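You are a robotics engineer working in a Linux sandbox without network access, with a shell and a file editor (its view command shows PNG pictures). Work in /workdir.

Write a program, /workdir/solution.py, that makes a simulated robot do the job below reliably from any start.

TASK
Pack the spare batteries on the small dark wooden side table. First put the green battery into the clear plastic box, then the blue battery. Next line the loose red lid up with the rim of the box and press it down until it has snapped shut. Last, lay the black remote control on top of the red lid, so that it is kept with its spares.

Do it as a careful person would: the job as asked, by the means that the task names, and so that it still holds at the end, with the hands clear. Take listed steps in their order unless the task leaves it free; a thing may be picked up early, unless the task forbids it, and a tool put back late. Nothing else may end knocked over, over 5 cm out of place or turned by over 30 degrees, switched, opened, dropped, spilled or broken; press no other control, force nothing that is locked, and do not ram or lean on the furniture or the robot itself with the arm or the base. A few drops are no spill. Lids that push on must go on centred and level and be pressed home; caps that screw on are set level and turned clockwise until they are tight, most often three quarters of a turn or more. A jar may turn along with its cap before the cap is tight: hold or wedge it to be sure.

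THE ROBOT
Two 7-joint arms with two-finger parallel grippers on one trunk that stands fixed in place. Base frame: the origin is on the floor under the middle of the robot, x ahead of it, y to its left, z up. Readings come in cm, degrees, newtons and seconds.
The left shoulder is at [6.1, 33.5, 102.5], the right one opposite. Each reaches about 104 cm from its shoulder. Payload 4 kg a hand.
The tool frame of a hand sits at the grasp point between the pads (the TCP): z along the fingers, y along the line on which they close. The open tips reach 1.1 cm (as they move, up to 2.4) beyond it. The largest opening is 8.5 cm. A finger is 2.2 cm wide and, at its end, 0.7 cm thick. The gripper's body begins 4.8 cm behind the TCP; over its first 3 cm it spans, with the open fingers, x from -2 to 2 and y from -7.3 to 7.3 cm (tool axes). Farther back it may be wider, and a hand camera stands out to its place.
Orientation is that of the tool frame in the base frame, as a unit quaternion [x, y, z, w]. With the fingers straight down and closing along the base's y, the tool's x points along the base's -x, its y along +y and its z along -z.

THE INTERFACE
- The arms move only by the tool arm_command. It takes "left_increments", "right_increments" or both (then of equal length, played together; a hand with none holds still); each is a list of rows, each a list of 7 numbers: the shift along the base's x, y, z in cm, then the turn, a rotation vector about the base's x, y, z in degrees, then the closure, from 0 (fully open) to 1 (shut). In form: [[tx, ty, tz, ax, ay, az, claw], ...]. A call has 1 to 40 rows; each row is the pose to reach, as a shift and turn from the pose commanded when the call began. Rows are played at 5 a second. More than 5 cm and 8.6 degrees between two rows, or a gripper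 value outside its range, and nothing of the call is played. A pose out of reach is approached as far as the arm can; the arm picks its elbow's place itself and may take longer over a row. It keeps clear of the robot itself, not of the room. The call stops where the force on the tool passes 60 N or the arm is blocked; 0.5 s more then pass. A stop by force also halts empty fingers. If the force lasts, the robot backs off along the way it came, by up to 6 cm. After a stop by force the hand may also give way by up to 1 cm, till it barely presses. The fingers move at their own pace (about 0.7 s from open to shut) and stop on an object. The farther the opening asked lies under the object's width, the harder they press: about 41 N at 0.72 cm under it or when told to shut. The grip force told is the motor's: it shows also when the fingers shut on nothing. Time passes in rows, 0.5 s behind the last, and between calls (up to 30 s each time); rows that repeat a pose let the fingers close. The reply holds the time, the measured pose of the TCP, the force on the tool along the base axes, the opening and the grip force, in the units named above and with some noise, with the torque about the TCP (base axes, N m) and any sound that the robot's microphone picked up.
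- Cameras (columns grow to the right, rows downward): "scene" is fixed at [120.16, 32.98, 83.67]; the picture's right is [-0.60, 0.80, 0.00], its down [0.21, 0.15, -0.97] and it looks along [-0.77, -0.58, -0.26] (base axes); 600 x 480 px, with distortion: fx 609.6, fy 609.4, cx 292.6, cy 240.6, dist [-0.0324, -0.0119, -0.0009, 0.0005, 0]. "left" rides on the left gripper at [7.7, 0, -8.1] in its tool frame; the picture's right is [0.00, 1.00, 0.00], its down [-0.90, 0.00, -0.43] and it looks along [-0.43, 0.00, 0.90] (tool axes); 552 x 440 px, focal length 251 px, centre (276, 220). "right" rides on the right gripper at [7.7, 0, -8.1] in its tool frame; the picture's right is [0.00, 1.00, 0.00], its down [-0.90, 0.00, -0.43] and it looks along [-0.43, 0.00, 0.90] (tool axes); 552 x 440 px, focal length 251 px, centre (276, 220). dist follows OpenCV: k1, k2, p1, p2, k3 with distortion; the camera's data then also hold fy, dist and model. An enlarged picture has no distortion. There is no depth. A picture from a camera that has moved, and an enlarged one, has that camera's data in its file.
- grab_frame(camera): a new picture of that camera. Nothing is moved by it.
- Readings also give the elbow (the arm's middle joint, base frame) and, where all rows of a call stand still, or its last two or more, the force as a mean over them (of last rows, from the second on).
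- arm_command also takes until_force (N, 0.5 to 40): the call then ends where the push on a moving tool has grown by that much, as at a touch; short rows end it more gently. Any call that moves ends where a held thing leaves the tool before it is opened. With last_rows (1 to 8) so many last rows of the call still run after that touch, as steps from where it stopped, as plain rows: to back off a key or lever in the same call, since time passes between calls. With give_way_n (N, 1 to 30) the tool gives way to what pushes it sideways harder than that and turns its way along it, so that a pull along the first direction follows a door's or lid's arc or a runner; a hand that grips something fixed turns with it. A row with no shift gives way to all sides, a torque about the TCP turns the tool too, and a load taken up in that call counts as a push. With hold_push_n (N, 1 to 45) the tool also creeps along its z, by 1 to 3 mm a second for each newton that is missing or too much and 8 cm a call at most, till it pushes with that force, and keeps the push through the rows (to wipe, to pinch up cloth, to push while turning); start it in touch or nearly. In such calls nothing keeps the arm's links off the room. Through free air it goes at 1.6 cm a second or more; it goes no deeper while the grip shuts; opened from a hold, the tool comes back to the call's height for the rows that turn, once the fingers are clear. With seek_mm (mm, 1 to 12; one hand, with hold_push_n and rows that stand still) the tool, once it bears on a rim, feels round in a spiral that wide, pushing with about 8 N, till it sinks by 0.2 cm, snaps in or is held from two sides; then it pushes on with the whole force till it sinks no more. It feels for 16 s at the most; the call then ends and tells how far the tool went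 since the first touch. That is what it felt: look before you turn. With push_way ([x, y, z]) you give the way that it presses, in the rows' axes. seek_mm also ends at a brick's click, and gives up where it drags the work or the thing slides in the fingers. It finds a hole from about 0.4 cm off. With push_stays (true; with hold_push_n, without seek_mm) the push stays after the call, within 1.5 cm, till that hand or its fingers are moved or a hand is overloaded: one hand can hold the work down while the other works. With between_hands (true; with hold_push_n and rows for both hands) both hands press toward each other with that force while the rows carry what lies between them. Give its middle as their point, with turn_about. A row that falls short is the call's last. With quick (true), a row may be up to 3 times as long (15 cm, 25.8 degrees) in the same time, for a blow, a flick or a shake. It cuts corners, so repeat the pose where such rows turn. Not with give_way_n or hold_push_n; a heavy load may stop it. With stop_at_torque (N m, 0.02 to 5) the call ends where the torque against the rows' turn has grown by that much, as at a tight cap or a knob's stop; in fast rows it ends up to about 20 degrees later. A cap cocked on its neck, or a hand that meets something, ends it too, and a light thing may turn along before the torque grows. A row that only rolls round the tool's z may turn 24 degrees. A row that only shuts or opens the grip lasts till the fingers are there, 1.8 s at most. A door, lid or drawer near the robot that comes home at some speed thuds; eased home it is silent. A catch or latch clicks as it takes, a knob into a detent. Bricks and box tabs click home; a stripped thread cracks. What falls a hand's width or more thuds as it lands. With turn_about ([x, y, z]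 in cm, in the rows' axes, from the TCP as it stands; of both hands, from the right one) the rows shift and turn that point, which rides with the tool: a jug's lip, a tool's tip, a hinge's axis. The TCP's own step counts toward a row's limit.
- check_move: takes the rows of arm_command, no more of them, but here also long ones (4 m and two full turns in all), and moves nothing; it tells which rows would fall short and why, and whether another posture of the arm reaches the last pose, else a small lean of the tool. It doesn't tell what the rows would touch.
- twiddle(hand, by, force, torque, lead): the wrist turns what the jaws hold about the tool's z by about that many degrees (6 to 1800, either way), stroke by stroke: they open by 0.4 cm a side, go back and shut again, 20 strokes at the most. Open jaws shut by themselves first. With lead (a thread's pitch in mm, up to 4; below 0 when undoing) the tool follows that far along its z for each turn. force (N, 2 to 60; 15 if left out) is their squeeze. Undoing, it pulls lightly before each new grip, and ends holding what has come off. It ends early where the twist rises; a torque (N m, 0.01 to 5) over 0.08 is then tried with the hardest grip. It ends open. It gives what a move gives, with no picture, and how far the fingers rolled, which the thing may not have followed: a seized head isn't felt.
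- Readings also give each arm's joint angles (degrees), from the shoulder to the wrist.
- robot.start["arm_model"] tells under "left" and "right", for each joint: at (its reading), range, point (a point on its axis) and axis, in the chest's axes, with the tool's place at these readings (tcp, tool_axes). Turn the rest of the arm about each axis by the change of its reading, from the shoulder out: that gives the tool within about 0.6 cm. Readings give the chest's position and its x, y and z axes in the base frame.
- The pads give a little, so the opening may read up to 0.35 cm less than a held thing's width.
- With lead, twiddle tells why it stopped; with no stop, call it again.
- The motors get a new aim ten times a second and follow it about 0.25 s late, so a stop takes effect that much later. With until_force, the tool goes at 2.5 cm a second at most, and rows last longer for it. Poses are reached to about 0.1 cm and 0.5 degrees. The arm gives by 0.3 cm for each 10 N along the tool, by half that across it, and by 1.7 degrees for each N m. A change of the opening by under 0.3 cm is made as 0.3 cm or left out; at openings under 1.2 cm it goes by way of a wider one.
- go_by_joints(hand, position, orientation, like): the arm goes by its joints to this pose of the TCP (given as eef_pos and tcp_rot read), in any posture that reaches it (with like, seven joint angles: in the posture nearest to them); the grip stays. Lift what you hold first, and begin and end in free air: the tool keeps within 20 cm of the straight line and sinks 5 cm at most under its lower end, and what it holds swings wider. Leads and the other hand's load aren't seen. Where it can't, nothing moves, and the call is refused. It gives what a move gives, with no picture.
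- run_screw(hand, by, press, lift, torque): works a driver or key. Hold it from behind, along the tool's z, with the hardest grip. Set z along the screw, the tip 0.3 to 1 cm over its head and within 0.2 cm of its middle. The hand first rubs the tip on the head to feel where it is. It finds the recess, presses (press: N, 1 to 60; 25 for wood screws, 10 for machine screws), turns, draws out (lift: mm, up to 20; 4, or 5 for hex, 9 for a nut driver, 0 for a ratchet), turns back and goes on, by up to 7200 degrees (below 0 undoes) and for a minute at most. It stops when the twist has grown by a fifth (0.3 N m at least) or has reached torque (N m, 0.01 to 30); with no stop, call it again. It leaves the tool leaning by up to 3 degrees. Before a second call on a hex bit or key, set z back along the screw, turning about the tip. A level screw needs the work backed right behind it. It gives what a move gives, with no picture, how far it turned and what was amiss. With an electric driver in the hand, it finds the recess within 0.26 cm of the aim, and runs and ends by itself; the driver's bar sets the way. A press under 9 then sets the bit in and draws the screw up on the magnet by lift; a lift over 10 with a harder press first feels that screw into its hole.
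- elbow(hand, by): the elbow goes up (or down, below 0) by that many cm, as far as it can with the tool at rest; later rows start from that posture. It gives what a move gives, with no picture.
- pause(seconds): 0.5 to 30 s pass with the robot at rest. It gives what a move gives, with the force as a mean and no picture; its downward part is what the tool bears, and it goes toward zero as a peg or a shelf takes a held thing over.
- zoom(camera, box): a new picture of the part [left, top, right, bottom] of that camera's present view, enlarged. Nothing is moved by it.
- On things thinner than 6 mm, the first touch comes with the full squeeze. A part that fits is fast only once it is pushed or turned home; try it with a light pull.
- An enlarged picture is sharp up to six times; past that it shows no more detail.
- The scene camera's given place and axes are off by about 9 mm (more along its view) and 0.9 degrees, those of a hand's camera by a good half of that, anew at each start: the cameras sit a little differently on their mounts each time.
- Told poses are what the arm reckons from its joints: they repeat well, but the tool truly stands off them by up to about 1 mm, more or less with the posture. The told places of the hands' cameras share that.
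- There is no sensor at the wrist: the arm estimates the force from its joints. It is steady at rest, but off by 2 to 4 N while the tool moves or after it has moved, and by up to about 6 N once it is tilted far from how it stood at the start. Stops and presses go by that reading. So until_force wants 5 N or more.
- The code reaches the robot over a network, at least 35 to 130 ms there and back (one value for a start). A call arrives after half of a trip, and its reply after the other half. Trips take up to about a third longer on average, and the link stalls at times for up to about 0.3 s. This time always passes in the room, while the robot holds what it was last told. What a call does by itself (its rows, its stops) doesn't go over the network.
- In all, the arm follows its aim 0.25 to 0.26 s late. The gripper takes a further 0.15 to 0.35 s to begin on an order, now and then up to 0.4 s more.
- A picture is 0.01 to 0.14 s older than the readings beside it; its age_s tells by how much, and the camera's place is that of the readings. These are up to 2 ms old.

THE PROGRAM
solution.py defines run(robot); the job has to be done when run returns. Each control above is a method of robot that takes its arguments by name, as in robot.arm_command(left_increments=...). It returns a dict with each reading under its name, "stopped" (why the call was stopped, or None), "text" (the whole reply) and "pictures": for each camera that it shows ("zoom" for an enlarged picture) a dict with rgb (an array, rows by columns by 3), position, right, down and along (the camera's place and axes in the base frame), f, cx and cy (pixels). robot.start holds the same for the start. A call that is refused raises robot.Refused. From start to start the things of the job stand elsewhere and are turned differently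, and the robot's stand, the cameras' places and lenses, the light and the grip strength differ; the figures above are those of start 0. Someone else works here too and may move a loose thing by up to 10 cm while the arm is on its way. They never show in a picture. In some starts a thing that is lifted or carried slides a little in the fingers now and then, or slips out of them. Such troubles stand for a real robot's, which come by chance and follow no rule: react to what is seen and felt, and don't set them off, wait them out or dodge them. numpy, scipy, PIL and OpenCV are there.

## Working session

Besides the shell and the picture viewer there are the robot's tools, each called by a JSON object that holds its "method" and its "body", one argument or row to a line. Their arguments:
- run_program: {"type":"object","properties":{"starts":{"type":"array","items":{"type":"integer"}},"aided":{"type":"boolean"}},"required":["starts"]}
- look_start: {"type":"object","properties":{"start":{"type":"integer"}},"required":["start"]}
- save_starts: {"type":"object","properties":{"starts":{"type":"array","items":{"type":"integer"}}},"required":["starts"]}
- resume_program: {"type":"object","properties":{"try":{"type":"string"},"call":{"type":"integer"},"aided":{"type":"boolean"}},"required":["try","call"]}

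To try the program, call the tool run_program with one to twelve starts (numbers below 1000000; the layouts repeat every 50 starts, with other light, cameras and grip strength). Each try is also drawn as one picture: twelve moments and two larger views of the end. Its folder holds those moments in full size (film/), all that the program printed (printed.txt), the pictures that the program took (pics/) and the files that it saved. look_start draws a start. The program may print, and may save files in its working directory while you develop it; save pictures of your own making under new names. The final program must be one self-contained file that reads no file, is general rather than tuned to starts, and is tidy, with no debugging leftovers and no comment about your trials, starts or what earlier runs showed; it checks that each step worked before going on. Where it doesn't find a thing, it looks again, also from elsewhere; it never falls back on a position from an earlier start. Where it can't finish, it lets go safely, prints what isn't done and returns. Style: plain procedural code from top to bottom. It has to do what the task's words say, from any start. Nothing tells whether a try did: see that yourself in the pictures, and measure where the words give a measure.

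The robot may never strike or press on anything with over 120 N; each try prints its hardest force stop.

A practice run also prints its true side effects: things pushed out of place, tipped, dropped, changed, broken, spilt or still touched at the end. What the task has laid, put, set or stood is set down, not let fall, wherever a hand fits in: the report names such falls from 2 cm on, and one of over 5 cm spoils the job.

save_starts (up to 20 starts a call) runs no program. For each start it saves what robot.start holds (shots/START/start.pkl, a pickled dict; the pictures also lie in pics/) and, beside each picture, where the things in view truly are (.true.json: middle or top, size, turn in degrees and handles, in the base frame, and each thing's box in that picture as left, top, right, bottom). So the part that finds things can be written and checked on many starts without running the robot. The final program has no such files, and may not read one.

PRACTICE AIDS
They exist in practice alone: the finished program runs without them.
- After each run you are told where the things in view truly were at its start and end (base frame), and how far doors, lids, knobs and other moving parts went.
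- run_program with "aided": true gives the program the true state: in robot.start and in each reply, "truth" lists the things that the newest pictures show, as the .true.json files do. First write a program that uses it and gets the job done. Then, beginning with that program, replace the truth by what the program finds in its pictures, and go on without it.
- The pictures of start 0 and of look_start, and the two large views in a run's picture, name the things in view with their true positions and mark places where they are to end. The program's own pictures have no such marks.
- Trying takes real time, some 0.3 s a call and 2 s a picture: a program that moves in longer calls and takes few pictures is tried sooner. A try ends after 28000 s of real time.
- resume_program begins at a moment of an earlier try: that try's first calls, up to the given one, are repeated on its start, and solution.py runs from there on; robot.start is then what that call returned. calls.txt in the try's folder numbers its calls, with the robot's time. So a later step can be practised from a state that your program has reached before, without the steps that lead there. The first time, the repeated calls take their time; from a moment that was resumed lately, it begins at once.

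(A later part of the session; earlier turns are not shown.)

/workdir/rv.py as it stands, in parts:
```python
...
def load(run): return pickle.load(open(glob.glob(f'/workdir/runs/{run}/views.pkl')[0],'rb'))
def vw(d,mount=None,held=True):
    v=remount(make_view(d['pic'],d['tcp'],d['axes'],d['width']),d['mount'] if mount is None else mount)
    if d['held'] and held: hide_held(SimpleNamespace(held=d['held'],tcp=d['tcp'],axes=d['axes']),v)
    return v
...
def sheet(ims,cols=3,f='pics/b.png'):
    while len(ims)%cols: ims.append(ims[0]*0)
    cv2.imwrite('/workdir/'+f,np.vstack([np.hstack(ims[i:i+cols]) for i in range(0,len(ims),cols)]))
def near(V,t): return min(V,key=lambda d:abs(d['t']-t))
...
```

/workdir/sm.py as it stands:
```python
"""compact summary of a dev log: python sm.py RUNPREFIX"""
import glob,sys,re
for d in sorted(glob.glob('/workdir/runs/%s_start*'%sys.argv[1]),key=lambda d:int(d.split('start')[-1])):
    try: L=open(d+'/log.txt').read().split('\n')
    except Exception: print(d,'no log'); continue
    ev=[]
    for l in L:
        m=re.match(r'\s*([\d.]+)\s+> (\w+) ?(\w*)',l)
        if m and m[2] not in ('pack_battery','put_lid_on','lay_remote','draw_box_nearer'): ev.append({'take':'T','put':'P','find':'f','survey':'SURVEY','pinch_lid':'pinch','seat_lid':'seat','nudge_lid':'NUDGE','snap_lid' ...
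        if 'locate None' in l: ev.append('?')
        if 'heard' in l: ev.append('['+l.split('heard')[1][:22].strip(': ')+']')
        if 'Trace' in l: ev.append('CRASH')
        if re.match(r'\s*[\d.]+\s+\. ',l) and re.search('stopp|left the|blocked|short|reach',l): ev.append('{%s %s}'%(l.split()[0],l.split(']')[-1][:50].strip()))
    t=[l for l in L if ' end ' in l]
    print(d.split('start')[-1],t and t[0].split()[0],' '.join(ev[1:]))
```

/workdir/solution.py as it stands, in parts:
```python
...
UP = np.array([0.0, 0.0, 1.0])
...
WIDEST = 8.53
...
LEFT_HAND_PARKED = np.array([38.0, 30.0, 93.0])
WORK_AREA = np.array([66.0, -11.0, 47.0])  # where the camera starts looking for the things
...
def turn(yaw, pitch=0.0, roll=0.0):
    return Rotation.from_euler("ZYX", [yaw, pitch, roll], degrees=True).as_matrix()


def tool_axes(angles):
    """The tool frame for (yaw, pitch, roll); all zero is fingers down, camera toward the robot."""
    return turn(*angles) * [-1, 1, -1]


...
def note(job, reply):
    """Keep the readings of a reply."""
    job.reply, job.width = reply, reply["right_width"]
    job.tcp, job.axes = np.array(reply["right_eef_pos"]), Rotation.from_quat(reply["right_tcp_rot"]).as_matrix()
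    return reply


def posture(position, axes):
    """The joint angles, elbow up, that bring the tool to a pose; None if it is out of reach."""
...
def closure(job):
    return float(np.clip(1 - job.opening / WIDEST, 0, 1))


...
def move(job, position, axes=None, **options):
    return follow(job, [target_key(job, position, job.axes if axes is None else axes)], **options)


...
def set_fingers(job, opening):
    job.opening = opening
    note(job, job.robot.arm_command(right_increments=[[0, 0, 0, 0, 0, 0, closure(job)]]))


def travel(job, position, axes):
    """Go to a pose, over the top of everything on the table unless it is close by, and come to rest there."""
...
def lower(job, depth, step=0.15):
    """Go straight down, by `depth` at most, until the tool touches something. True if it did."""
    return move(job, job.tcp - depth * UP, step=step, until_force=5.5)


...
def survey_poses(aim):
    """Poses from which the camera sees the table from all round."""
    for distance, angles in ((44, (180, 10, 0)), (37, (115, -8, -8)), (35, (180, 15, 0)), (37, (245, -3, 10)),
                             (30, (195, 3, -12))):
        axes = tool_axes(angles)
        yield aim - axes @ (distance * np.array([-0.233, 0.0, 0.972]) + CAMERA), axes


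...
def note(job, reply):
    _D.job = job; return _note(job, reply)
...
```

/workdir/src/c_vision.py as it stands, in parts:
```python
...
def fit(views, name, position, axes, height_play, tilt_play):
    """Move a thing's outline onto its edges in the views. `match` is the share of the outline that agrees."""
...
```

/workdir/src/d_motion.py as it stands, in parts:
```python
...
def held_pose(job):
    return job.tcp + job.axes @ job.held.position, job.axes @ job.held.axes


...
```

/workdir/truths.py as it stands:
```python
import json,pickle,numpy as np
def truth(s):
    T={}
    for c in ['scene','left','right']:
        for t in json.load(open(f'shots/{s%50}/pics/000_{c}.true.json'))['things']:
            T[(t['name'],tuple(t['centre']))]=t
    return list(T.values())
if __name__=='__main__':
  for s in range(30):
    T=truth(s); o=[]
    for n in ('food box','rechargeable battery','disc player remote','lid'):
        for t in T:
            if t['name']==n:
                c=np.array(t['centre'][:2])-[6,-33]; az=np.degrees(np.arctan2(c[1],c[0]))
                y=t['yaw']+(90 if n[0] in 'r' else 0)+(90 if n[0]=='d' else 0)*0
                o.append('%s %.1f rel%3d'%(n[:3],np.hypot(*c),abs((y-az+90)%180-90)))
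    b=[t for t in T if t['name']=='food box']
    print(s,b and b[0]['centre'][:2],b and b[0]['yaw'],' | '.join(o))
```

```bash
cd /workdir && python sm.py 021; for s in 3 18; do sed 's/right joints allow.*//' runs/021_start$s/log.txt | sed -n '/put_lid_on/,$p' | cut -c1-150 | head -90; done
```

```text
0 190.2 Tg Pbo fg Tbl Pbo fbl fl pinch seat fl snap [snap] Tr Pl fr
1 179.9 Tg Pbo fg Tbl Pbo fbl fl pinch seat fl snap [snap] Tr Pl fr
2 191.4 Tg Pbo fg Tbl Pbo fbl fl pinch seat fl snap [snap] Tr Pl fr
3 43.6 Tg Pbo {43.6 right hand out of reach, approached as far as the} fg {59.7 right hand out of reach, approached as far as the} Tbl Pbo fbl fl pinch LEAVE
5 198.3 Tg Pbo fg Tbl Pbo fbl fbo fl pinch seat fl snap [snap] Tr Pl fr
6 188.2 Tg Pbo fg Tbl Pbo fbl fl pinch seat fl snap [snap] Tr Pl fr
7 198.1 Tg Pbo fg Tbl Pbo fbl fl pinch seat fl NUDGE fl snap [snap] Tr Pl fr
18 188.0 Tg Pbo fg Tbl Pbo fbl fbo fl pinch {130.1 stopped in row 4 (right hand): the held thing lef} fl pinch {152.3 stopped in row 5 (right hand): the held thing lef} fl pinch seat {180.2 stopped in row 4 (right hand): the held thing lef} fl pinch LEAVE
  98.6 > put_lid_on
  98.6  > draw_box_nearer
  98.6   < plan_pinch None (0.0s)
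  98.6   < plan_pinch None (0.0s)
  98.6   < plan_pinch None (0.0s)
  98.6   < plan_pinch None (0.0s)
  98.6   < plan_pinch None (0.0s)
  98.6   < plan_pinch None (0.0s)
  98.6   < plan_pinch None (0.0s)
  98.6   < plan_pinch None (0.0s)
  98.6   < plan_pinch None (0.0s)
  98.6   < plan_pinch None (0.0s)
  98.6   < plan_pinch None (0.0s)
  98.6  > find lid
 101.4   . 9 [ 57.49 -18.64 63.41] [141.7 19.7 -0. ] F [-1 1 2] w 8.51 j [ 34 99 -48 17 -26]
 103.3   . 6 [65.53 -8.54 63.36] [141.8 20.1 0.3] F [-3 1 1] w 8.51 j [ 47 70 -42 41 -47]
 103.3   < locate lid [ 63.32 -14.94 49.68] yaw 89.5 tilt 0.7 m 1.00 ERR [0.02 0.06 0.03] -0.5 (tilt 0) (0.1s)
 103.3   < locate box [ 79. -19.94 53.05] yaw 31.2 tilt 0.0 m 0.98 ERR [ 0. -0.14 -0.05] -0.8 (tilt 0) (0.1s)
 103.3  > pinch_lid
 103.3   < plan_pinch None (0.0s)
 103.3 > leave_safely
 104.4  . 1 [65.51 -8.54 64.33] [141.8 20.1 0.3] F [-2 2 0] w 8.51 j [ 47 71 -42 41 -46]
 104.4 end {'box': (array([ 79. , -19.8, 53.1]), -148.0, 0), 'remote': (array([66.8, 3. , 48.8]), 0.0, 0), 'lid': (array([ 63.3 , -15. , 49.65]), -90.
  92.4 > put_lid_on
  92.4  > draw_box_nearer
  92.4   < plan_pinch None (0.0s)
  92.4   < plan_pinch None (0.0s)
  92.4   < plan_pinch None (0.0s)
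  92.4   < plan_pinch None (0.0s)
  92.4   < plan_pinch None (0.0s)
  92.4   < plan_pinch cost 1.30 [ 59.48 -15.1 51.71] [-91. 0. 0.] open 2.2 (0.0s)
  94.6   . 6 [ 80.35 -21.44 57.09] [-162.1 15.1 0.2] F [ 0 0 -2] w 0.0 j [-6 40 5 39 9]
  94.6   < locate box [ 81.91 -20.91 53. ] yaw 107.7 tilt 0.0 m 1.00 ERR [ 0.01 -0.21 -0.1 ] -0.3 (tilt 0) (0.1s)
  95.6   . 1 [ 80.34 -21.33 57.11] [-162.1 15.1 0.2] F [ 0 0 -2] w 0.0 j [-6 40 5 39 9]
  97.6   . 7 [ 80.4 -21.37 53.7 ] [-162.2 14.7 -0.4] F [-1 -1 -2] w 0.0 j [-7 35 5 40 10]
 100.6   . 12 [ 76.23 -22.81 53.67] [-162.6 15.3 0.3] F [ 0 0 -2] w 0.0 j [-6 54 5 27 8]
 101.4   . 1 [ 77.09 -22.46 53.68] [-162.4 15.2 0.3] F [-1 0 -2] w 0.0 j [-6 50 5 29 8]
 102.8   . 4 [ 77.1 -22.51 59.41] [-162.6 15.2 0.2] F [-1 0 -2] w 0.0 j [-6 56 5 31 8]
 102.8   > find box
 104.4    . 5 [ 78.97 -28.72 66.69] [-162.2 20. 0.1] F [-1 -1 -2] w 8.52 j [-10 62 6 29 15]
 106.3    . 6 [ 75.03 -16.28 66.62] [-162.4 20. -0.2] F [ 1 0 -2] w 8.52 j [-4 69 4 24 3]
 106.3    < locate box [ 78.87 -21.89 52.98] yaw 107.1 tilt 0.0 m 1.00 ERR [-0.03 -0.19 -0.12] 0.1 (tilt 0) (0.1s)
 106.3   < plan_pinch cost 0.85 [ 59.48 -15.1 51.71] [-91. 0. 0.] open 2.2 (0.0s)
 106.3  > find lid
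 108.4   . 6 [ 65.69 -21.27 63.59] [-162.3 10. 0. ] F [ 0 0 -1] w 8.52 j [-4 81 5 24 4]
 110.3   . 6 [61.8 -8.85 63.5 ] [-162.3 10. 0. ] F [ 0 0 -2] w 8.52 j [ 0 82 2 24 -8]
 110.3   < locate lid [ 63.52 -15.15 49.67] yaw 89.3 tilt 1.3 m 1.00 ERR [-0.08 -0.15 0.02] -0.7 (tilt 0) (0.2s)
 110.3   < locate box [ 78.84 -22.04 53.03] yaw 107.1 tilt 0.0 m 0.99 ERR [-0.06 -0.34 -0.07] 0.1 (tilt 0) (0.1s)
 110.3  > pinch_lid
 110.3   < plan_pinch cost 0.61 [ 59.47 -15.1 51.69] [-91. 0. 0.] open 2.2 (0.0s)
 114.2   . 14 [ 63.43 -15.22 55.59] [-91. -0.3 -0.2] F [ 0 0 -1] w 0.0 j [-18 64 28 40 55]
 114.2   < locate lid [ 63.61 -15.22 49.66] yaw 89.2 tilt 0.8 m 1.00 ERR [ 0.01 -0.22 0.01] -0.8 (tilt 0) (0.1s)
 115.3   . 1 [ 63.65 -15.17 55.73] [-91.1 0.2 -0.2] F [ 0 0 -1] w 0.0 j [-18 64 27 41 55]
 117.3   . 7 [ 63.62 -15.21 52.28] [-90.7 0.3 0.2] F [ 0 0 -2] w 0.0 j [-17 62 28 38 56]
 119.5   . 12 [ 63.66 -15.2 51.7 ] [-90.7 0.3 0.2] F [ 0 0 -2] w 0.0 j [-17 61 28 38 56] TOUCH
 120.9   . 4 [ 63.53 -15.26 55.58] [-90.7 0.2 0.2] F [-1 0 -2] w 0.0 j [-18 65 28 40 55]
 120.9   < plan_pinch cost 0.20 [ 59.56 -15.16 51.74] [-91. 0. 0.] open 2.2 (0.0s)
 122.9   . 7 [ 59.6 -15.18 56.75] [-90.3 -0.1 0.1] F [-1 0 -2] w 2.2 j [-16 76 28 34 51]
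 122.9   < locate lid [ 63.62 -15.23 49.71] yaw 89.3 tilt 0.4 m 1.00 ERR [ 0.02 -0.23 0.06] -0.7 (tilt 0) (0.1s)
 124.0   . 1 [ 59.59 -15.17 56.74] [-91. -0.1 0.1] F [-1 1 -2] w 2.2 j [-16 76 28 34 51]
 126.6   . 10 [ 59.52 -15.14 52.04] [-91. -0.1 0.1] F [-1 0 -1] w 2.2 j [-15 72 29 31 51]
 127.4   . 1 [ 59.53 -15.14 51.73] [-90.4 -0.1 0.1] F [-2 0 -2] w 2.2 j [-15 72 29 31 51]
 128.8   . 1 [ 59.54 -15.14 51.73] [-90.4 -0.1 0.1] F [-1 0 -2] w 1.2 j [-15 72 29 31 51]
 130.1   . 6 [ 59.55 -15.22 56.18] [-90.4 -0.2 -0.3] F [-1 0 -1] w 0.88 j [-16 75 28 34 52] stopped in row 4 (right hand): the held thing left the too
 130.1  > find lid
 132.0   . 7 [ 70.37 -17.56 63.39] [-90.3 19.9 -0. ] F [ 0 -2 -2] w 8.52 j [-36 54 21 50 78]
 134.0   . 6 [ 57.27 -17.38 63.4 ] [-90.3 19.9 -0. ] F [ 0 0 -2] w 8.52 j [-32 89 23 26 70]
 134.0   < locate lid [ 63.02 -15.18 49.63] yaw 90.2 tilt 0.1 m 1.00 ERR [ 0.02 -0.18 -0.02] -0.8 (tilt 0) (0.2s)
 134.0   < locate box [ 78.88 -22.09 53.04] yaw 106.9 tilt 0.0 m 1.00 ERR [-0.02 -0.39 -0.06] -0.1 (tilt 0) (0.2s)
 134.0  > pinch_lid
 134.0   < plan_pinch cost 0.29 [ 58.97 -15.19 51.65] [-90. 0. 0.] open 2.2 (0.0s)
 136.5   . 7 [ 63.02 -15.15 55.53] [-89.8 0.1 0.2] F [ 0 0 -1] w 0.0 j [-16 66 26 38 57]
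 136.5   < locate lid [ 63.07 -15.2 49.67] yaw 90.1 tilt 1.0 m 1.00 ERR [ 0.07 -0.2 0.02] -0.9 (tilt 0) (0.1s)
 137.5   . 1 [ 63.06 -15.25 55.67] [-89.9 0. -0.2] F [ 0 -1 -2] w 0.0 j [-16 66 25 39 57]
 139.5   . 7 [ 63.04 -15.11 52.27] [-89.9 0.1 0.2] F [ 0 0 -2] w 0.0 j [-16 63 26 37 57]
 141.7   . 12 [ 63.17 -15.11 51.7 ] [-89.9 0.1 0.1] F [ 0 -1 -1] w 0.0 j [-15 62 26 37 57] TOUCH
 143.1   . 4 [ 63. -15.29 55.58] [-89.9 0.1 0.2] F [ 0 0 -2] w 0.0 j [-16 66 26 38 57]
 143.1   < plan_pinch cost 0.19 [ 59.02 -15.21 51.74] [-90. 0. 0.] open 2.2 (0.0s)
 145.1   . 7 [ 59.02 -15.15 56.69] [-89.8 0.1 -0.1] F [-1 -2 -3] w 2.2 j [-14 77 26 32 53]
 145.1   < locate lid [ 63.07 -15.22 49.71] yaw 90.3 tilt 0.6 m 1.00 ERR [-0.03 -0.22 0.06] -0.7 (tilt 0) (0.1s)
 146.1   . 1 [ 59.04 -15.26 56.82] [-90. 0.1 -0.1] F [-1 -2 -3] w 2.2 j [-14 77 26 32 53]
 148.8   . 10 [ 59. -15.19 52.06] [-89.5 0.1 -0.2] F [ 0 0 -1] w 2.2 j [-14 73 27 30 53]
 149.6   . 1 [ 59.01 -15.23 51.77] [-89.8 -0.2 0.3] F [ 0 0 -1] w 2.2 j [-13 73 27 30 52]
 151.0   . 1 [ 59. -15.24 51.76] [-89.8 -0.2 0.2] F [-1 0 1] w 1.2 j [-13 73 27 30 52]
 152.3   . 6 [ 59.07 -15.23 57.18] [-89.8 -0.2 0.4] F [-1 0 -2] w 0.92 j [-14 77 26 32 52] stopped in row 5 (right hand): the held thing left the tool
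 152.3  > find lid
 154.3   . 7 [ 69.91 -17.44 63.39] [-89.7 20.1 0.1] F [-1 -1 -2] w 8.52 j [-35 56 19 48 79]
 156.2   . 6 [ 56.83 -17.46 63.42] [-90. 19.8 -0.2] F [ 0 0 -2] w 8.52 j [-31 90 21 26 71]
 156.2   < locate lid [ 61.65 -15.08 49.7 ] yaw 90.4 tilt 0.4 m 1.00 ERR [-0.05 -0.18 0.05] -0.6 (tilt 0) (0.2s)
 156.2   < locate box [ 78.86 -22.09 53.06] yaw 106.9 tilt 0.0 m 0.99 ERR [-0.04 -0.39 -0.04] -0.1 (tilt 0) (0.1s)
 156.2  > pinch_lid
 156.2   < plan_pinch cost 0.29 [ 57.6 -15.11 51.72] [-90. 0. 0.] open 2.2 (0.0s)
 158.7   . 7 [ 61.7 -15.04 55.58] [-89.6 0.2 -0.2] F [ 0 0 -1] w 0.0 j [-14 69 24 36 57]
 158.7   < locate lid [ 61.69 -15.1 49.68] yaw 90.3 tilt 0.7 m 1.00 ERR [-0.01 -0.2 0.03] -0.7 (tilt 0) (0.1s)
 159.8   . 1 [ 61.69 -15.02 55.73] [-89.5 -0.1 0.4] F [ 0 0 -1] w 0.0 j [-14 70 24 35 57]
 161.8   . 7 [ 61.64 -15.13 52.37] [-89.7 -0.2 -0.1] F [ 0 -2 -1] w 0.0 j [-14 67 24 35 57]
 164.2   . 12 [ 61.71 -15.12 51.7 ] [-89.7 -0.2 -0.1] F [ 0 -1 -2] w 0.0 j [-14 66 24 35 57] TOUCH
 165.6   . 4 [ 61.58 -15.12 55.65] [-89.7 -0.2 -0. ] F [ 0 -1 -3] w 0.0 j [-14 70 24 36 57]
 165.6   < plan_pinch cost 0.19 [ 57.64 -15.12 51.74] [-90. 0. 0.] open 2.2 (0.0s)
 167.7   . 7 [ 57.66 -15.12 56.75] [-89.6 0.3 -0.2] F [ 0 0 -2] w 2.2 j [-13 80 24 30 54]
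 167.7   < locate lid [ 61.73 -15.12 49.71] yaw 90.6 tilt 0.5 m 1.00 ERR [-0.07 -0.22 0.06] -0.4 (tilt 0) (0.1s)
 168.7   . 1 [ 57.78 -15.17 56.75] [-89.6 -0.2 -0.1] F [ 0 0 -3] w 2.2 j [-12 79 24 30 53]
 171.3   . 10 [ 57.59 -15.2 51.98] [-89.6 -0.2 -0.1] F [ 0 0 -1] w 2.2 j [-11 76 25 28 53]
 172.1   . 1 [ 57.68 -15.1 51.77] [-89.1 0.4 0.2] F [ 0 0 -1] w 2.2 j [-12 76 25 27 53]
 173.5   . 1 [ 57.68 -15.09 51.78] [-89.1 0.4 0.2] F [ 0 0 -1] w 1.2 j [-12 76 25 27 53]
 175.3   . 6 [ 57.7 -15.09 59.42] [-89.1 0.4 0.2] F [-1 0 -2] w 1.2 j [-14 82 25 31 54]
 175.3  > seat_lid
 178.7   . 14 [ 77.03 -24.77 58.99] [-73.3 -0.3 7.1] F [-1 -1 -2] w 1.2 j [-24 41 28 51 89]
 178.7   < locate box [ 78.95 -22. 53.06] yaw 106.7 tilt 0.0 m 1.00 ERR [ 0.05 -0.3 -0.04] -0.3 (tilt 0) (0.1s)
 180.2   . 4 [ 73.66 -23.56 59.14] [-72.6 0.7 9.6] F [ 0 -1 -2] w 0.36 j [-22 57 30 39 84] stopped in row 4 (right hand): the held thing left the tool
 181.2   . 2 [ 73.64 -23.51 57.92] [-72.4 0.3 9.5] F [ 0 0 -1] w 0.92 j [-21 56 30 38 84]
 182.2   . 2 [ 73.66 -23.52 59.43] [-72.4 0.2 9.5] F [ 0 0 -3] w 0.92 j [-22 57 30 39 84]
 182.2  > find lid
```

```bash
cd /workdir && python - <<'E'
from truths import truth
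for t in truth(18):
    if t['name'] in('lid','food box'): print(t)
E
ls runs | tr '\n' ' '; echo; for d in runs/0[01]*; do n=$(grep -c "left the tool" $d/printed.txt 2>/dev/null); [ "$n" != 0 ] && echo -n "$d:$n "; done; echo; sed 's/right joints allow.*//' runs/021_start18/log.txt | tail -12 | cut -c1-170; head -c 3500 exp.py
```

```text
{'name': 'food box', 'centre': [81.9, -20.7, 50.0], 'size': [16.2, 9.0, 6.1], 'yaw': 109.0, 'tilt': 0, 'foot_top_z': [47.0, 53.1], 'box': [298, 271, 362, 330]}
{'name': 'lid', 'centre': [63.6, -15.0, 48.8], 'size': [17.0, 9.8, 1.7], 'yaw': -90.0, 'tilt': 0, 'foot_top_z': [48.0, 49.7], 'box': [328, 191, 428, 242]}
003_start0 004_start0 005_start0 006_start0 007_start15 008_start0 009_start0 009_start15 009_start2 010_start0 010_start20 010_start24 011_start0 011_start20 011_start24 011_start3 012_start15 012_start2 012_start27 012_start4 013_start17 013_start27 013_start4 013_start7 014_start17 014_start27 014_start7 015_start1 015_start27 016_start15 016_start2 016_start4 017_start15 017_start2 017_start4 018_start15 018_start2 018_start4 019_start0 019_start10 019_start11 019_start17 019_start18 019_start19 019_start25 019_start26 019_start3 019_start5 019_start8 019_start9 020_start0 020_start18 020_start4 021_start0 021_start1 021_start18 021_start2 021_start3 021_start5 021_start6 021_start7 
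runs/009_start0:1 runs/009_start2:1 
 180.2   . 4 [ 73.66 -23.56 59.14] [-72.6 0.7 9.6] F [ 0 -1 -2] w 0.36 j [-22 57 30 39 84] stopped in row 4 (right hand): the held thing left the tool; the commanded pose
 181.2   . 2 [ 73.64 -23.51 57.92] [-72.4 0.3 9.5] F [ 0 0 -1] w 0.92 j [-21 56 30 38 84]
 182.2   . 2 [ 73.66 -23.52 59.43] [-72.4 0.2 9.5] F [ 0 0 -3] w 0.92 j [-22 57 30 39 84]
 182.2  > find lid
 184.8   . 10 [ 81.33 -28.26 63.41] [-132.5 20. 0.1] F [-1 -2 -3] w 8.52 j [-24 41 10 46 50]
 186.7   . 6 [ 71.76 -19.49 63.37] [-132.4 20.1 0.1] F [ 0 0 -2] w 8.52 j [-20 72 10 24 39]
 186.7   < locate lid [ 80.54 -22.81 54.69] yaw 101.4 tilt 11.6 m 1.00 ERR [ 0.14 -0.31 -0.16] -0.6 (tilt 11) (0.4s)
 186.7  > pinch_lid
 186.7   < plan_pinch None (0.0s)
 186.7 > leave_safely
 188.0  . 1 [ 71.69 -19.51 64.34] [-132.5 20.1 0. ] F [ 0 0 -3] w 8.52 j [-20 72 10 24 39]
 188.0 end {'box': (array([ 78.9, -21.7, 53.1]), 107.0, 0), 'remote': (array([60.7, 3.3, 48.8]), 17.0, 0), 'lid': (array([ 80.4 , -22.5 , 54.85]), -78.0, 11), 'bats': [(a
import sys,pickle
AIM=np.array([-0.233,0,0.972])
def vp(T,dist,a): return np.array(T,float)-turn_of(*a).apply(dist*AIM+CAM)
def run(robot):
    sys.stdout=open('res.txt','w')
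    note(robot.start); h='right'; V=[]; truth={}
    move(robot,'left',[38,30,93],step=5)
    A=np.array([66,-11,47.])
    views=[(A,44,(180,10,0)),(A,37,(115,-8,-8)),(A+[3,0,0],33,(180,20,0)),(A,37,(245,-3,10)),(A+[2,-5,0],28,(195,3,-12))]
    for i,(t,d,a) in enumerate(views):
        p=vp(t,d,a)
        if i==0: goj(robot,h,p,turn_of(*a))
        else: go(robot,p,a,0,step=4.5,turn=8)
        pic=robot.grab_frame(camera='right'); r=S['r']
        print(i,r['time'],p.round(1),pose(h)[0],r['right_joint angles'],posture(p,turn_of(*a)).round(),extra(),list(pic.keys()) if i==0 else '')
        V.append(dict(pic['pictures']['right'],tcp=pose(h)[0],quat=r['right_tcp_rot'],width=r['right_width']))
        for t in pic.get('truth',[]): truth[(t['name'],tuple(t['centre']))]=t
    pickle.dump((V,list(truth.values())),open('survey.pkl','wb'))
    sys.stdout.flush()
```

```bash
cd /workdir && python - <<'E'
from rv import *
ims=[]
for run,t in (('021_start18',122.9),('021_start18',178.7),('020_start18',179.1),('021_start0',0),('021_start2',0),('021_start5',0)):
    V=load(run)
    d=near(V,t) if t else [d for d in V if d['held'] and d['held'].name=='lid'][0]
    ims.append(d['pic']['rgb'][...,::-1].copy())
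    if d['held']:
        job=SimpleNamespace(held=d['held'],tcp=d['tcp'],axes=d['axes']); v=vw(d,held=False); p,a=held_pose(job)
        l=fit([v],'lid',p,a,.3,3); print(run,(l.position-p)@a,Rotation.from_matrix(a.T@l.axes).as_euler('xyz',degrees=True),l.match)
sheet(ims,3)
E
```

```text
021_start18 [ 0.15 -0.1  -0.34] [-2.7  -0.47 -0.62] 1.0
020_start18 [ 0.03 -0.04  0.  ] [-0.34  0.04 -0.37] 1.0
021_start0 [-0.02 -0.02 -0.17] [-0.64 -0.39  0.  ] 1.0
021_start2 [ 0.05  0.02 -0.23] [-1.86  0.11  0.04] 1.0
021_start5 [ 0.06  0.04 -0.17] [-0.96  0.57 -0.06] 1.0
```

View /workdir/pics/b.png

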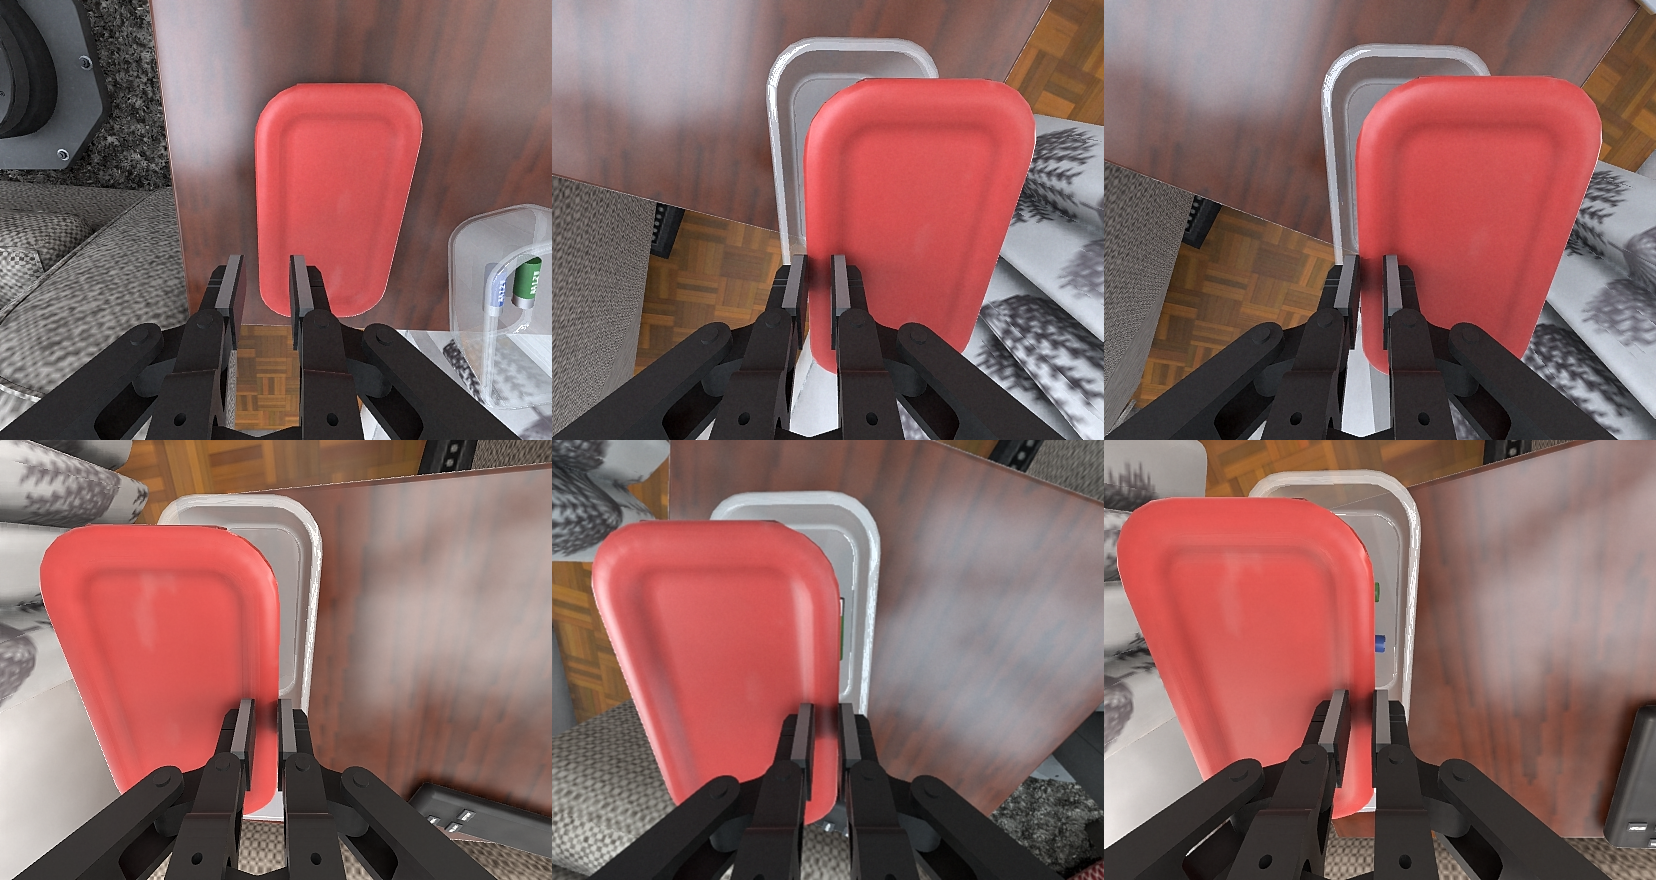

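```bash
cd /workdir && ls runs/010_start0 runs/011_start0 runs/012_start2; sed -n '/^def run/,$p' runs/011_start0/solution.py | head -70; for d in 010_start0 011_start0 011_start20; do echo == $d; cat runs/$d/res.txt runs/$d/printed.txt 2>/dev/null | cut -c1-190 | head -30; done
```

```text
runs/010_start0:
calls.txt
film
film.png
pics
printed.txt
res.txt
solution.py

runs/011_start0:
calls.txt
film
film.png
pics
printed.txt
res.txt
solution.py

runs/012_start2:
calls.txt
film
film.png
pics
printed.txt
res.txt
solution.py
def run(robot):
    note(robot.start); h='right'; out=[]
    move(robot,'left',[38,30,93],step=5)
    # kind,pitch,roll,dz,width asked,inward
    V=[('in',0,0,-0.05,6.8,0),('in',0,0,-0.05,8.5,0),('side',0,0,0.07,0.9,0.25),('side',0,4,0.03,0.9,0.25),('side',0,2,0.05,0,0.25),('side',0,4,0.12,0.9,0.25),('side',0,7,0.03,0.9,0.25),('end',0,0,-0.05,0.9,0)]
    first=True
    for var,pi,ro,dz,wa,inw in V:
        c,ly=T('lid')[0][:2]; L=np.array(c)*[1,1,0]; d=(ly%180)-90; cl=claw_for(wa)
        off={'side':[-4.3+inw,0,0],'end':[0,7.9,0],'in':[0,0,0]}[var]; op=claw_for(5.2 if var=='in' else 2.4)
        a=[(180 if var=='end' else 270)+d,pi,ro]
        R=turn_of(*a); tip=R.apply([0,0,2.05 if var=='in' else 2.4])
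        low=1.1*np.sin(np.radians(pi))-0.6*np.sin(np.radians(ro))
        g=L+Rot.from_euler('z',d,degrees=True).apply(off)+[0,0,49.30+dz+low]-tip
        if first: go(robot,g+[0,0,15],a,op); first=False
        go(robot,g+[0,0,1.2],a,op)
        go(robot,g,a,step=0.6)
        if var=='in':
            go(robot,g+[0,0,-0.15],a,claw=claw_for(5.8)); go(robot,g+[0,0,-0.2],a,claw=cl,hold=2)
            zoom_at(robot,'scene',L+[0,0,51],20)
        else: go(robot,g,a,claw=cl)
        z0=pose(h)[0][2]-g[2]; w0=S['r']['right_width']; gf=S['r']['right_finger_force']
        go(robot,g+[0,0,1.5],a,step=0.5); l1=T('lid')[0]; w1=S['r']['right_width']
        rows=[[x,y,0,0,0,0,cl] for x,y in [(1,1),(-1,-1),(1,-1),(-1,1),(0,0)]]+[[0,0,0,0,0,0,cl]]*15
        note(robot.arm_command(right_increments=rows)); l2=T('lid')[0]; w2=S['r']['right_width']
        out.append(f'{var} p{pi} r{ro} dz{dz} wa{wa} in{inw}: z{z0:.2f} gf{gf} w {w0} {w1} {w2} z {l1[0][2]} {l2[0][2]} tilt {l1[2]} {l2[2]} {l2[3]}')
        go(robot,g+[0,0,0.2],a,step=0.7); go(robot,g+[0,0,0.2],a,claw=op); go(robot,g+[0,0,1.5],a)
    open('res.txt','w').write('\n'.join(out)+'\n')
== 010_start0
side p0 r0 dz0.02 cl1.00 al0: z0.02 gf41.1 w 1.21 1.21 1.21 z 50.3 50.3 tilt 1 1 [49.4, 51.2]
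side p0 r0 dz0.15 cl1.00 al0: z-0.03 gf40.4 w 1.21 0.0 0.0 z 48.8 48.8 tilt 0 0 [48.0, 49.7]
side p0 r0 dz0.02 cl0.89 al0: z0.02 gf18.6 w 1.21 1.21 1.21 z 50.3 50.3 tilt 0 0 [49.4, 51.2]
end p0 r0 dz0.0 cl1.00 al0: z0.05 gf40.7 w 1.21 1.21 1.21 z 50.3 50.2 tilt 0 0 [49.3, 51.2]
side p0 r0 dz0.02 cl1.00 al4: z0.00 gf32.5 w 0.0 0.0 0.0 z 48.8 48.8 tilt 0 0 [48.0, 49.7]
side p6 r0 dz0.0 cl1.00 al0: z0.02 gf40.9 w 1.21 1.21 1.21 z 50.4 50.4 tilt 2 2 [49.4, 51.5]
side p0 r4 dz0.0 cl1.00 al0: z0.03 gf40.9 w 1.21 1.21 1.21 z 50.2 50.3 tilt 1 1 [49.3, 51.2]
side p0 r-4 dz0.0 cl1.00 al0: z-0.04 gf33.1 w 0.0 0.0 0.0 z 48.8 48.8 tilt 0 0 [48.0, 49.7]
end p6 r0 dz0 cl1.00 al0: z0.08 gf41.1 w 1.21 1.21 1.21 z 50.3 50.2 tilt 1 1 [49.3, 51.2]
side p0 r0 dz-0.1 cl1.00 al0: z-0.06 gf33.0 w 0.0 0.0 0.0 z 48.8 48.8 tilt 0 0 [48.0, 49.7]
== 011_start0
in p0 r0 dz-0.05 wa6.8 in0: z-0.35 gf0.0 w 6.88 6.88 6.88 z 50.8 50.8 tilt 0 0 [49.9, 51.6]
in p0 r0 dz-0.05 wa8.5 in0: z-0.30 gf0.1 w 8.71 8.71 8.71 z 51.5 51.5 tilt 0 0 [50.7, 52.4]
side p0 r0 dz0.07 wa0.9 in0.25: z0.06 gf17.4 w 1.21 1.21 1.21 z 50.3 50.3 tilt 0 0 [49.4, 51.1]
side p0 r4 dz0.03 wa0.9 in0.25: z0.10 gf17.6 w 1.21 1.21 1.21 z 50.2 50.2 tilt 1 1 [49.2, 51.1]
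side p0 r2 dz0.05 wa0 in0.25: z0.07 gf41.0 w 1.21 1.21 1.21 z 50.2 50.3 tilt 0 0 [49.4, 51.2]
side p0 r4 dz0.12 wa0.9 in0.25: z0.01 gf18.4 w 1.21 1.21 1.21 z 50.3 50.3 tilt 0 0 [49.5, 51.2]
side p0 r7 dz0.03 wa0.9 in0.25: z-0.02 gf19.0 w 1.24 0.78 0.78 z 48.8 48.8 tilt 0 0 [48.0, 49.7]
end p0 r0 dz-0.05 wa0.9 in0: z0.09 gf17.0 w 1.21 1.21 1.21 z 50.1 50.1 tilt 0 0 [49.2, 51.0]
== 011_start20
in p0 r0 dz-0.05 wa6.8 in0: z-0.21 gf0.1 w 6.45 6.4 6.4 z 50.3 50.3 tilt 0 0 [49.4, 51.2]
in p0 r0 dz-0.05 wa8.5 in0: z-0.42 gf0.0 w 8.76 8.76 8.76 z 51.6 51.5 tilt 0 0 [50.6, 52.4]
side p0 r0 dz0.07 wa0.9 in0.25: z0.04 gf15.9 w 1.21 1.21 1.21 z 50.3 50.3 tilt 1 1 [49.4, 51.3]
side p0 r4 dz0.03 wa0.9 in0.25: z0.02 gf16.3 w 1.21 1.21 1.21 z 50.3 50.3 tilt 0 0 [49.5, 51.2]
side p0 r2 dz0.05 wa0 in0.25: z0.04 gf36.0 w 1.21 1.21 1.21 z 50.2 50.3 tilt 1 1 [49.3, 51.2]
side p0 r4 dz0.12 wa0.9 in0.25: z0.01 gf15.9 w 1.21 1.21 1.21 z 50.4 50.3 tilt 0 0 [49.5, 51.2]
side p0 r7 dz0.03 wa0.9 in0.25: z0.00 gf16.5 w 1.23 1.23 1.23 z 50.4 50.3 tilt 0 0 [49.4, 51.2]
end p0 r0 dz-0.05 wa0.9 in0: z0.14 gf16.4 w 1.21 1.21 1.21 z 50.1 50.0 tilt 0 0 [49.1, 50.9]
```

```bash
cd /workdir && cat > xbuild.sh <<'E'
#!/bin/bash
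cd /workdir; cat src/[a-f]_*.py "$1" > solution.py; python -m py_compile solution.py
E
chmod +x xbuild.sh; cat > x1.py <<'E'

np.set_printoptions(suppress=True, precision=2, linewidth=250)
def run(robot):
    job = SimpleNamespace(robot=robot, things={}, held=None, by_ends=False, opening=WIDEST, mount=np.zeros(6), table=47., middle=WORK_AREA)
    note(job, robot.start); out=open('res.txt','w'); T={}
    def lid():
        for t in robot.grab_frame(camera='right').get('truth',[]): T[t['name']]=t
        return T['lid']
    for t in robot.start['truth']: T[t['name']]=t
    way = LEFT_HAND_PARKED - job.reply["left_eef_pos"]
    note(job, robot.arm_command(left_increments=[[*s.tolist(), 0, 0, 0, 0] for s in np.linspace(0, way, 12)[1:]]))
    position, axes = next(survey_poses(WORK_AREA))
    note(job, robot.go_by_joints(hand="right", position=position.tolist(), like=posture(position, axes).tolist(), orientation=Rotation.from_matrix(axes).as_quat().tolist()))
    V=[(0,0,0.0,0.9),(0,0,0.15,0.9),(0,0,0.15,0.0),(6,0,0.1,0.9),(12,0,0.1,0.9),(12,0,0.1,0.0),(0,3,0.1,0.9),(0,-3,0.1,0.9),(6,3,0.1,0.6),(18,0,0.1,0.6),(0,0,-0.1,0.9),(0,0,0.3,0.6)]
    L0=lid()
    for pitch,roll,press,ask in V:
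        L=lid(); c=np.array(L['centre'],float); d=L['yaw']%180-90
        axes=tool_axes((180+d,0,0)); 
        # lean away from the robot (tips outward) by pitch; roll>0 lowers the outer (+y) finger
        axes=turn(d)@Rotation.from_euler('y',-pitch,degrees=True).as_matrix()@Rotation.from_euler('x',-roll+(L0['tilt']),degrees=True).as_matrix()@turn(-d)@axes
        low=np.array([1.1*np.sign(-axes[2,0])*(pitch>0),0,2.39])
        spot=c+turn(d)@[0,7.95,0]; spot[2]=49.3-(0.1 if L0['tilt'] else 0)
        g=spot-axes@low
        job.opening=2.6; travel(job,g+2*UP,axes); move(job,g+0.6*UP,axes,step=.5)
        hit=lower(job,1.3); z0=job.tcp[2]
        if press: move(job,job.tcp-press*UP)
        z1=job.tcp[2]; f=job.reply['right_contact_force'][2]
        set_fingers(job,ask); w0=job.width; z2=job.tcp[2]; base=job.tcp.copy()
        move(job,base+3*UP,step=1); w1=job.width; a=lid(); za=a['centre'][2]-(job.tcp[2]-z2)
        rows=[[x,y,z,0,0,0,closure(job)] for x,y,z in [(1,1,1),(0,0,2),(-1,-1,1),(0,0,0),(1,-1,0),(-1,1,0),(0,0,0)]*4]+[[0,0,0,0,0,0,closure(job)]]*12
        r=note(job,robot.arm_command(right_increments=rows)); b=lid(); zb=b['centre'][2]-(job.tcp[2]-z2)
        print(f"p{pitch} r{roll} press{press} ask{ask}: hit{hit:d} {z0-g[2]:.2f} {z1-z0:.2f} F{f:.0f} w {w0} {w1} {job.width} z {za:.1f} {zb:.1f} tilt {a['tilt']} {b['tilt']}", 'STOP' if r['stopped'] else '', file=out, flush=True)
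        c0=np.array(L0['centre'],float); back=(c0-np.array(b['centre']))*[1,1,0]*(job.width>1.05)
        move(job,base+back+0.3*UP,axes,step=.7); set_fingers(job,2.6); move(job,base+back+4*UP)
E
./xbuild.sh x1.py
```

```text
(no output)
```

{"method": "run_program", "body": {
  "starts": [18,0,5,27],
  "aided": true
}}

```text
start 18: the program ran to its end; ended at 240 s after 158 calls; force stops 0; side effects: none; picture: runs/022_start18/film.png
truly, at the start (base frame, cm): rechargeable battery middle [78.6, 4.0, 47.7], turned 0.0 degrees; food box middle [81.9, -20.7, 50.0], turned 109.0 degrees; rechargeable battery middle [74.1, -0.4, 47.7], turned -33.0 degrees; disc player remote middle [60.7, 3.3, 47.9], turned -73.0 degrees; lid middle [63.6, -15.0, 48.8], turned -90.0 degrees; disc player remote play button middle [64.4, 5.6, 49.0], slid to -0.0 (shut 0.0, open 0.2); disc player remote eject button middle [66.7, 6.3, 49.0], slid to -0.0 (shut 0.0, open 0.2); disc player remote stop button middle [65.0, 3.5, 49.0], slid to -0.0 (shut 0.0, open 0.2); grey cushion middle [27.1, -48.0, 52.3]
truly, at the end (base frame, cm): rechargeable battery middle [78.6, 4.0, 47.7], turned 0.0 degrees; food box middle [81.9, -20.7, 50.0], turned 109.0 degrees; rechargeable battery middle [74.1, -0.4, 47.7], turned -33.0 degrees; disc player remote middle [60.7, 3.3, 47.9], turned -73.0 degrees; lid middle [63.8, -15.0, 48.8], turned -77.0 degrees; disc player remote stop button middle [65.0, 3.5, 49.0], slid to -0.0 (shut 0.0, open 0.2); disc player remote play button middle [64.4, 5.6, 49.0], slid to -0.0 (shut 0.0, open 0.2); disc player remote eject button middle [66.7, 6.3, 49.0], slid to -0.0 (shut 0.0, open 0.2); coaster middle [86.1, 2.0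, 47.2], turned -90.0 degrees
truly, parts that move: disc player remote play button slides from 0 (shut) to 2 (open) mm: -0 at the start, -0 to -0 on the way, -0 at the end; disc player remote eject button slides from 0 (shut) to 2 (open) mm: -0 at the start, -0 to -0 on the way, -0 at the end; disc player remote stop button slides from 0 (shut) to 2 (open) mm: -0 at the start, -0 to -0 on the way, -0 at the end

start 0: the program ran to its end; ended at 250 s after 158 calls; force stops 0; side effects: none; picture: runs/022_start0/film.png
truly, at the start (base frame, cm): rechargeable battery middle [73.6, 0.4, 47.7], turned 5.0 degrees; food box middle [78.6, -19.6, 50.0], turned 82.0 degrees; rechargeable battery middle [69.2, -18.4, 47.7], turned -13.0 degrees; disc player remote middle [56.5, 4.0, 47.9], turned -111.0 degrees; lid middle [58.4, -15.0, 48.8], turned -90.0 degrees; disc player remote play button middle [60.8, 3.5, 49.0], slid to -0.0 (shut 0.0, open 0.2); disc player remote stop button middle [60.0, 1.4, 49.0], slid to -0.0 (shut 0.0, open 0.2); disc player remote eject button middle [63.1, 2.6, 49.0], slid to -0.0 (shut 0.0, open 0.2); coaster middle [80.9, 2.0, 47.2], turned -90.0 degrees; grey cushion middle [22.1, -48.0, 52.3]
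truly, at the end (base frame, cm): rechargeable battery middle [73.6, 0.4, 47.7], turned 5.0 degrees; food box middle [78.6, -19.6, 50.0], turned 82.0 degrees; rechargeable battery middle [69.2, -18.4, 47.7], turned -13.0 degrees; disc player remote middle [56.5, 4.0, 47.9], turned -111.0 degrees; lid middle [58.7, -15.0, 48.8], turned -88.0 degrees; disc player remote stop button middle [60.0, 1.4, 49.0], slid to -0.0 (shut 0.0, open 0.2); disc player remote eject button middle [63.1, 2.6, 49.0], slid to -0.0 (shut 0.0, open 0.2); disc player remote play button middle [60.8, 3.5, 49.0], slid to -0.0 (shut 0.0, open 0.2); coaster middle [80.9, 2.0, 47.2], turned -90.0 degrees
truly, parts that move: disc player remote play button slides from 0 (shut) to 2 (open) mm: -0 at the start, -0 to -0 on the way, -0 at the end; disc player remote stop button slides from 0 (shut) to 2 (open) mm: -0 at the start, -0 to -0 on the way, -0 at the end; disc player remote eject button slides from 0 (shut) to 2 (open) mm: -0 at the start, -0 to -0 on the way, -0 at the end

start 5: the program ran to its end; ended at 258 s after 158 calls; force stops 0; side effects: none; picture: runs/022_start5/film.png
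truly, at the start (base frame, cm): rechargeable battery middle [77.8, 5.6, 47.7], turned 88.0 degrees; food box middle [82.0, -21.9, 50.0], turned 75.0 degrees; rechargeable battery middle [68.6, -6.6, 47.7], turned 37.0 degrees; disc player remote middle [56.6, 0.2, 47.9], turned -5.0 degrees; lid middle [59.5, -19.5, 48.3], turned -90.0 degrees; disc player remote eject button middle [56.1, 6.9, 49.0], slid to -0.0 (shut 0.0, open 0.2); disc player remote play button middle [55.9, 4.5, 49.0], slid to -0.0 (shut 0.0, open 0.2); disc player remote stop button middle [58.1, 4.3, 49.0], slid to -0.0 (shut 0.0, open 0.2); grey cushion middle [27.1, -48.0, 52.3]
truly, at the end (base frame, cm): rechargeable battery middle [77.8, 5.6, 47.7], turned 88.0 degrees; food box middle [82.0, -21.9, 50.0], turned 75.0 degrees; rechargeable battery middle [68.6, -6.6, 47.7], turned 37.0 degrees; disc player remote middle [56.6, 0.2, 47.9], turned -5.0 degrees; lid middle [59.7, -19.6, 48.3], turned -90.0 degrees; disc player remote stop button middle [58.1, 4.3, 49.0], slid to -0.0 (shut 0.0, open 0.2); disc player remote play button middle [55.9, 4.5, 49.0], slid to -0.0 (shut 0.0, open 0.2); disc player remote eject button middle [56.1, 6.9, 49.0], slid to -0.0 (shut 0.0, open 0.2); coaster middle [82.0, -2.4, 47.2], turned -90.0 degrees
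truly, parts that move: disc player remote eject button slides from 0 (shut) to 2 (open) mm: -0 at the start, -0 to -0 on the way, -0 at the end; disc player remote play button slides from 0 (shut) to 2 (open) mm: -0 at the start, -0 to -0 on the way, -0 at the end; disc player remote stop button slides from 0 (shut) to 2 (open) mm: -0 at the start, -0 to -0 on the way, -0 at the end

start 27: the program ran to its end; ended at 244 s after 158 calls; force stops 0; side effects: none; picture: runs/022_start27/film.png
truly, at the start (base frame, cm): rechargeable battery middle [72.8, 6.4, 47.7], turned 169.0 degrees; food box middle [69.0, -19.2, 50.0], turned -90.0 degrees; rechargeable battery middle [62.6, -4.2, 47.7], turned 9.0 degrees; disc player remote middle [53.8, 0.1, 47.9], turned 162.0 degrees; lid middle [54.5, -19.2, 48.8], turned -90.0 degrees; disc player remote stop button middle [51.5, -3.6, 49.0], slid to -0.0 (shut 0.0, open 0.2); disc player remote play button middle [53.6, -4.2, 49.0], slid to -0.0 (shut 0.0, open 0.2); disc player remote eject button middle [52.9, -6.5, 49.0], slid to -0.0 (shut 0.0, open 0.2); grey cushion middle [22.1, -48.0, 52.3]; coaster middle [77.0, -2.2, 47.2], turned -90.0 degrees
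truly, at the end (base frame, cm): rechargeable battery middle [72.8, 6.4, 47.7], turned 169.0 degrees; food box middle [69.0, -19.2, 50.0], turned -90.0 degrees; rechargeable battery middle [62.6, -4.2, 47.7], turned 9.0 degrees; disc player remote middle [53.8, 0.1, 47.9], turned 162.0 degrees; lid middle [54.6, -21.7, 48.3], turned -93.0 degrees; disc player remote eject button middle [52.9, -6.5, 49.0], slid to -0.0 (shut 0.0, open 0.2); disc player remote play button middle [53.6, -4.2, 49.0], slid to -0.0 (shut 0.0, open 0.2); disc player remote stop button middle [51.5, -3.6, 49.0], slid to -0.0 (shut 0.0, open 0.2); coaster middle [77.0, -2.2, 47.2], turned -90.0 degrees
truly, parts that move: disc player remote stop button slides from 0 (shut) to 2 (open) mm: -0 at the start, -0 to -0 on the way, -0 at the end; disc player remote play button slides from 0 (shut) to 2 (open) mm: -0 at the start, -0 to -0 on the way, -0 at the end; disc player remote eject button slides from 0 (shut) to 2 (open) mm: -0 at the start, -0 to -0 on the way, -0 at the end
```

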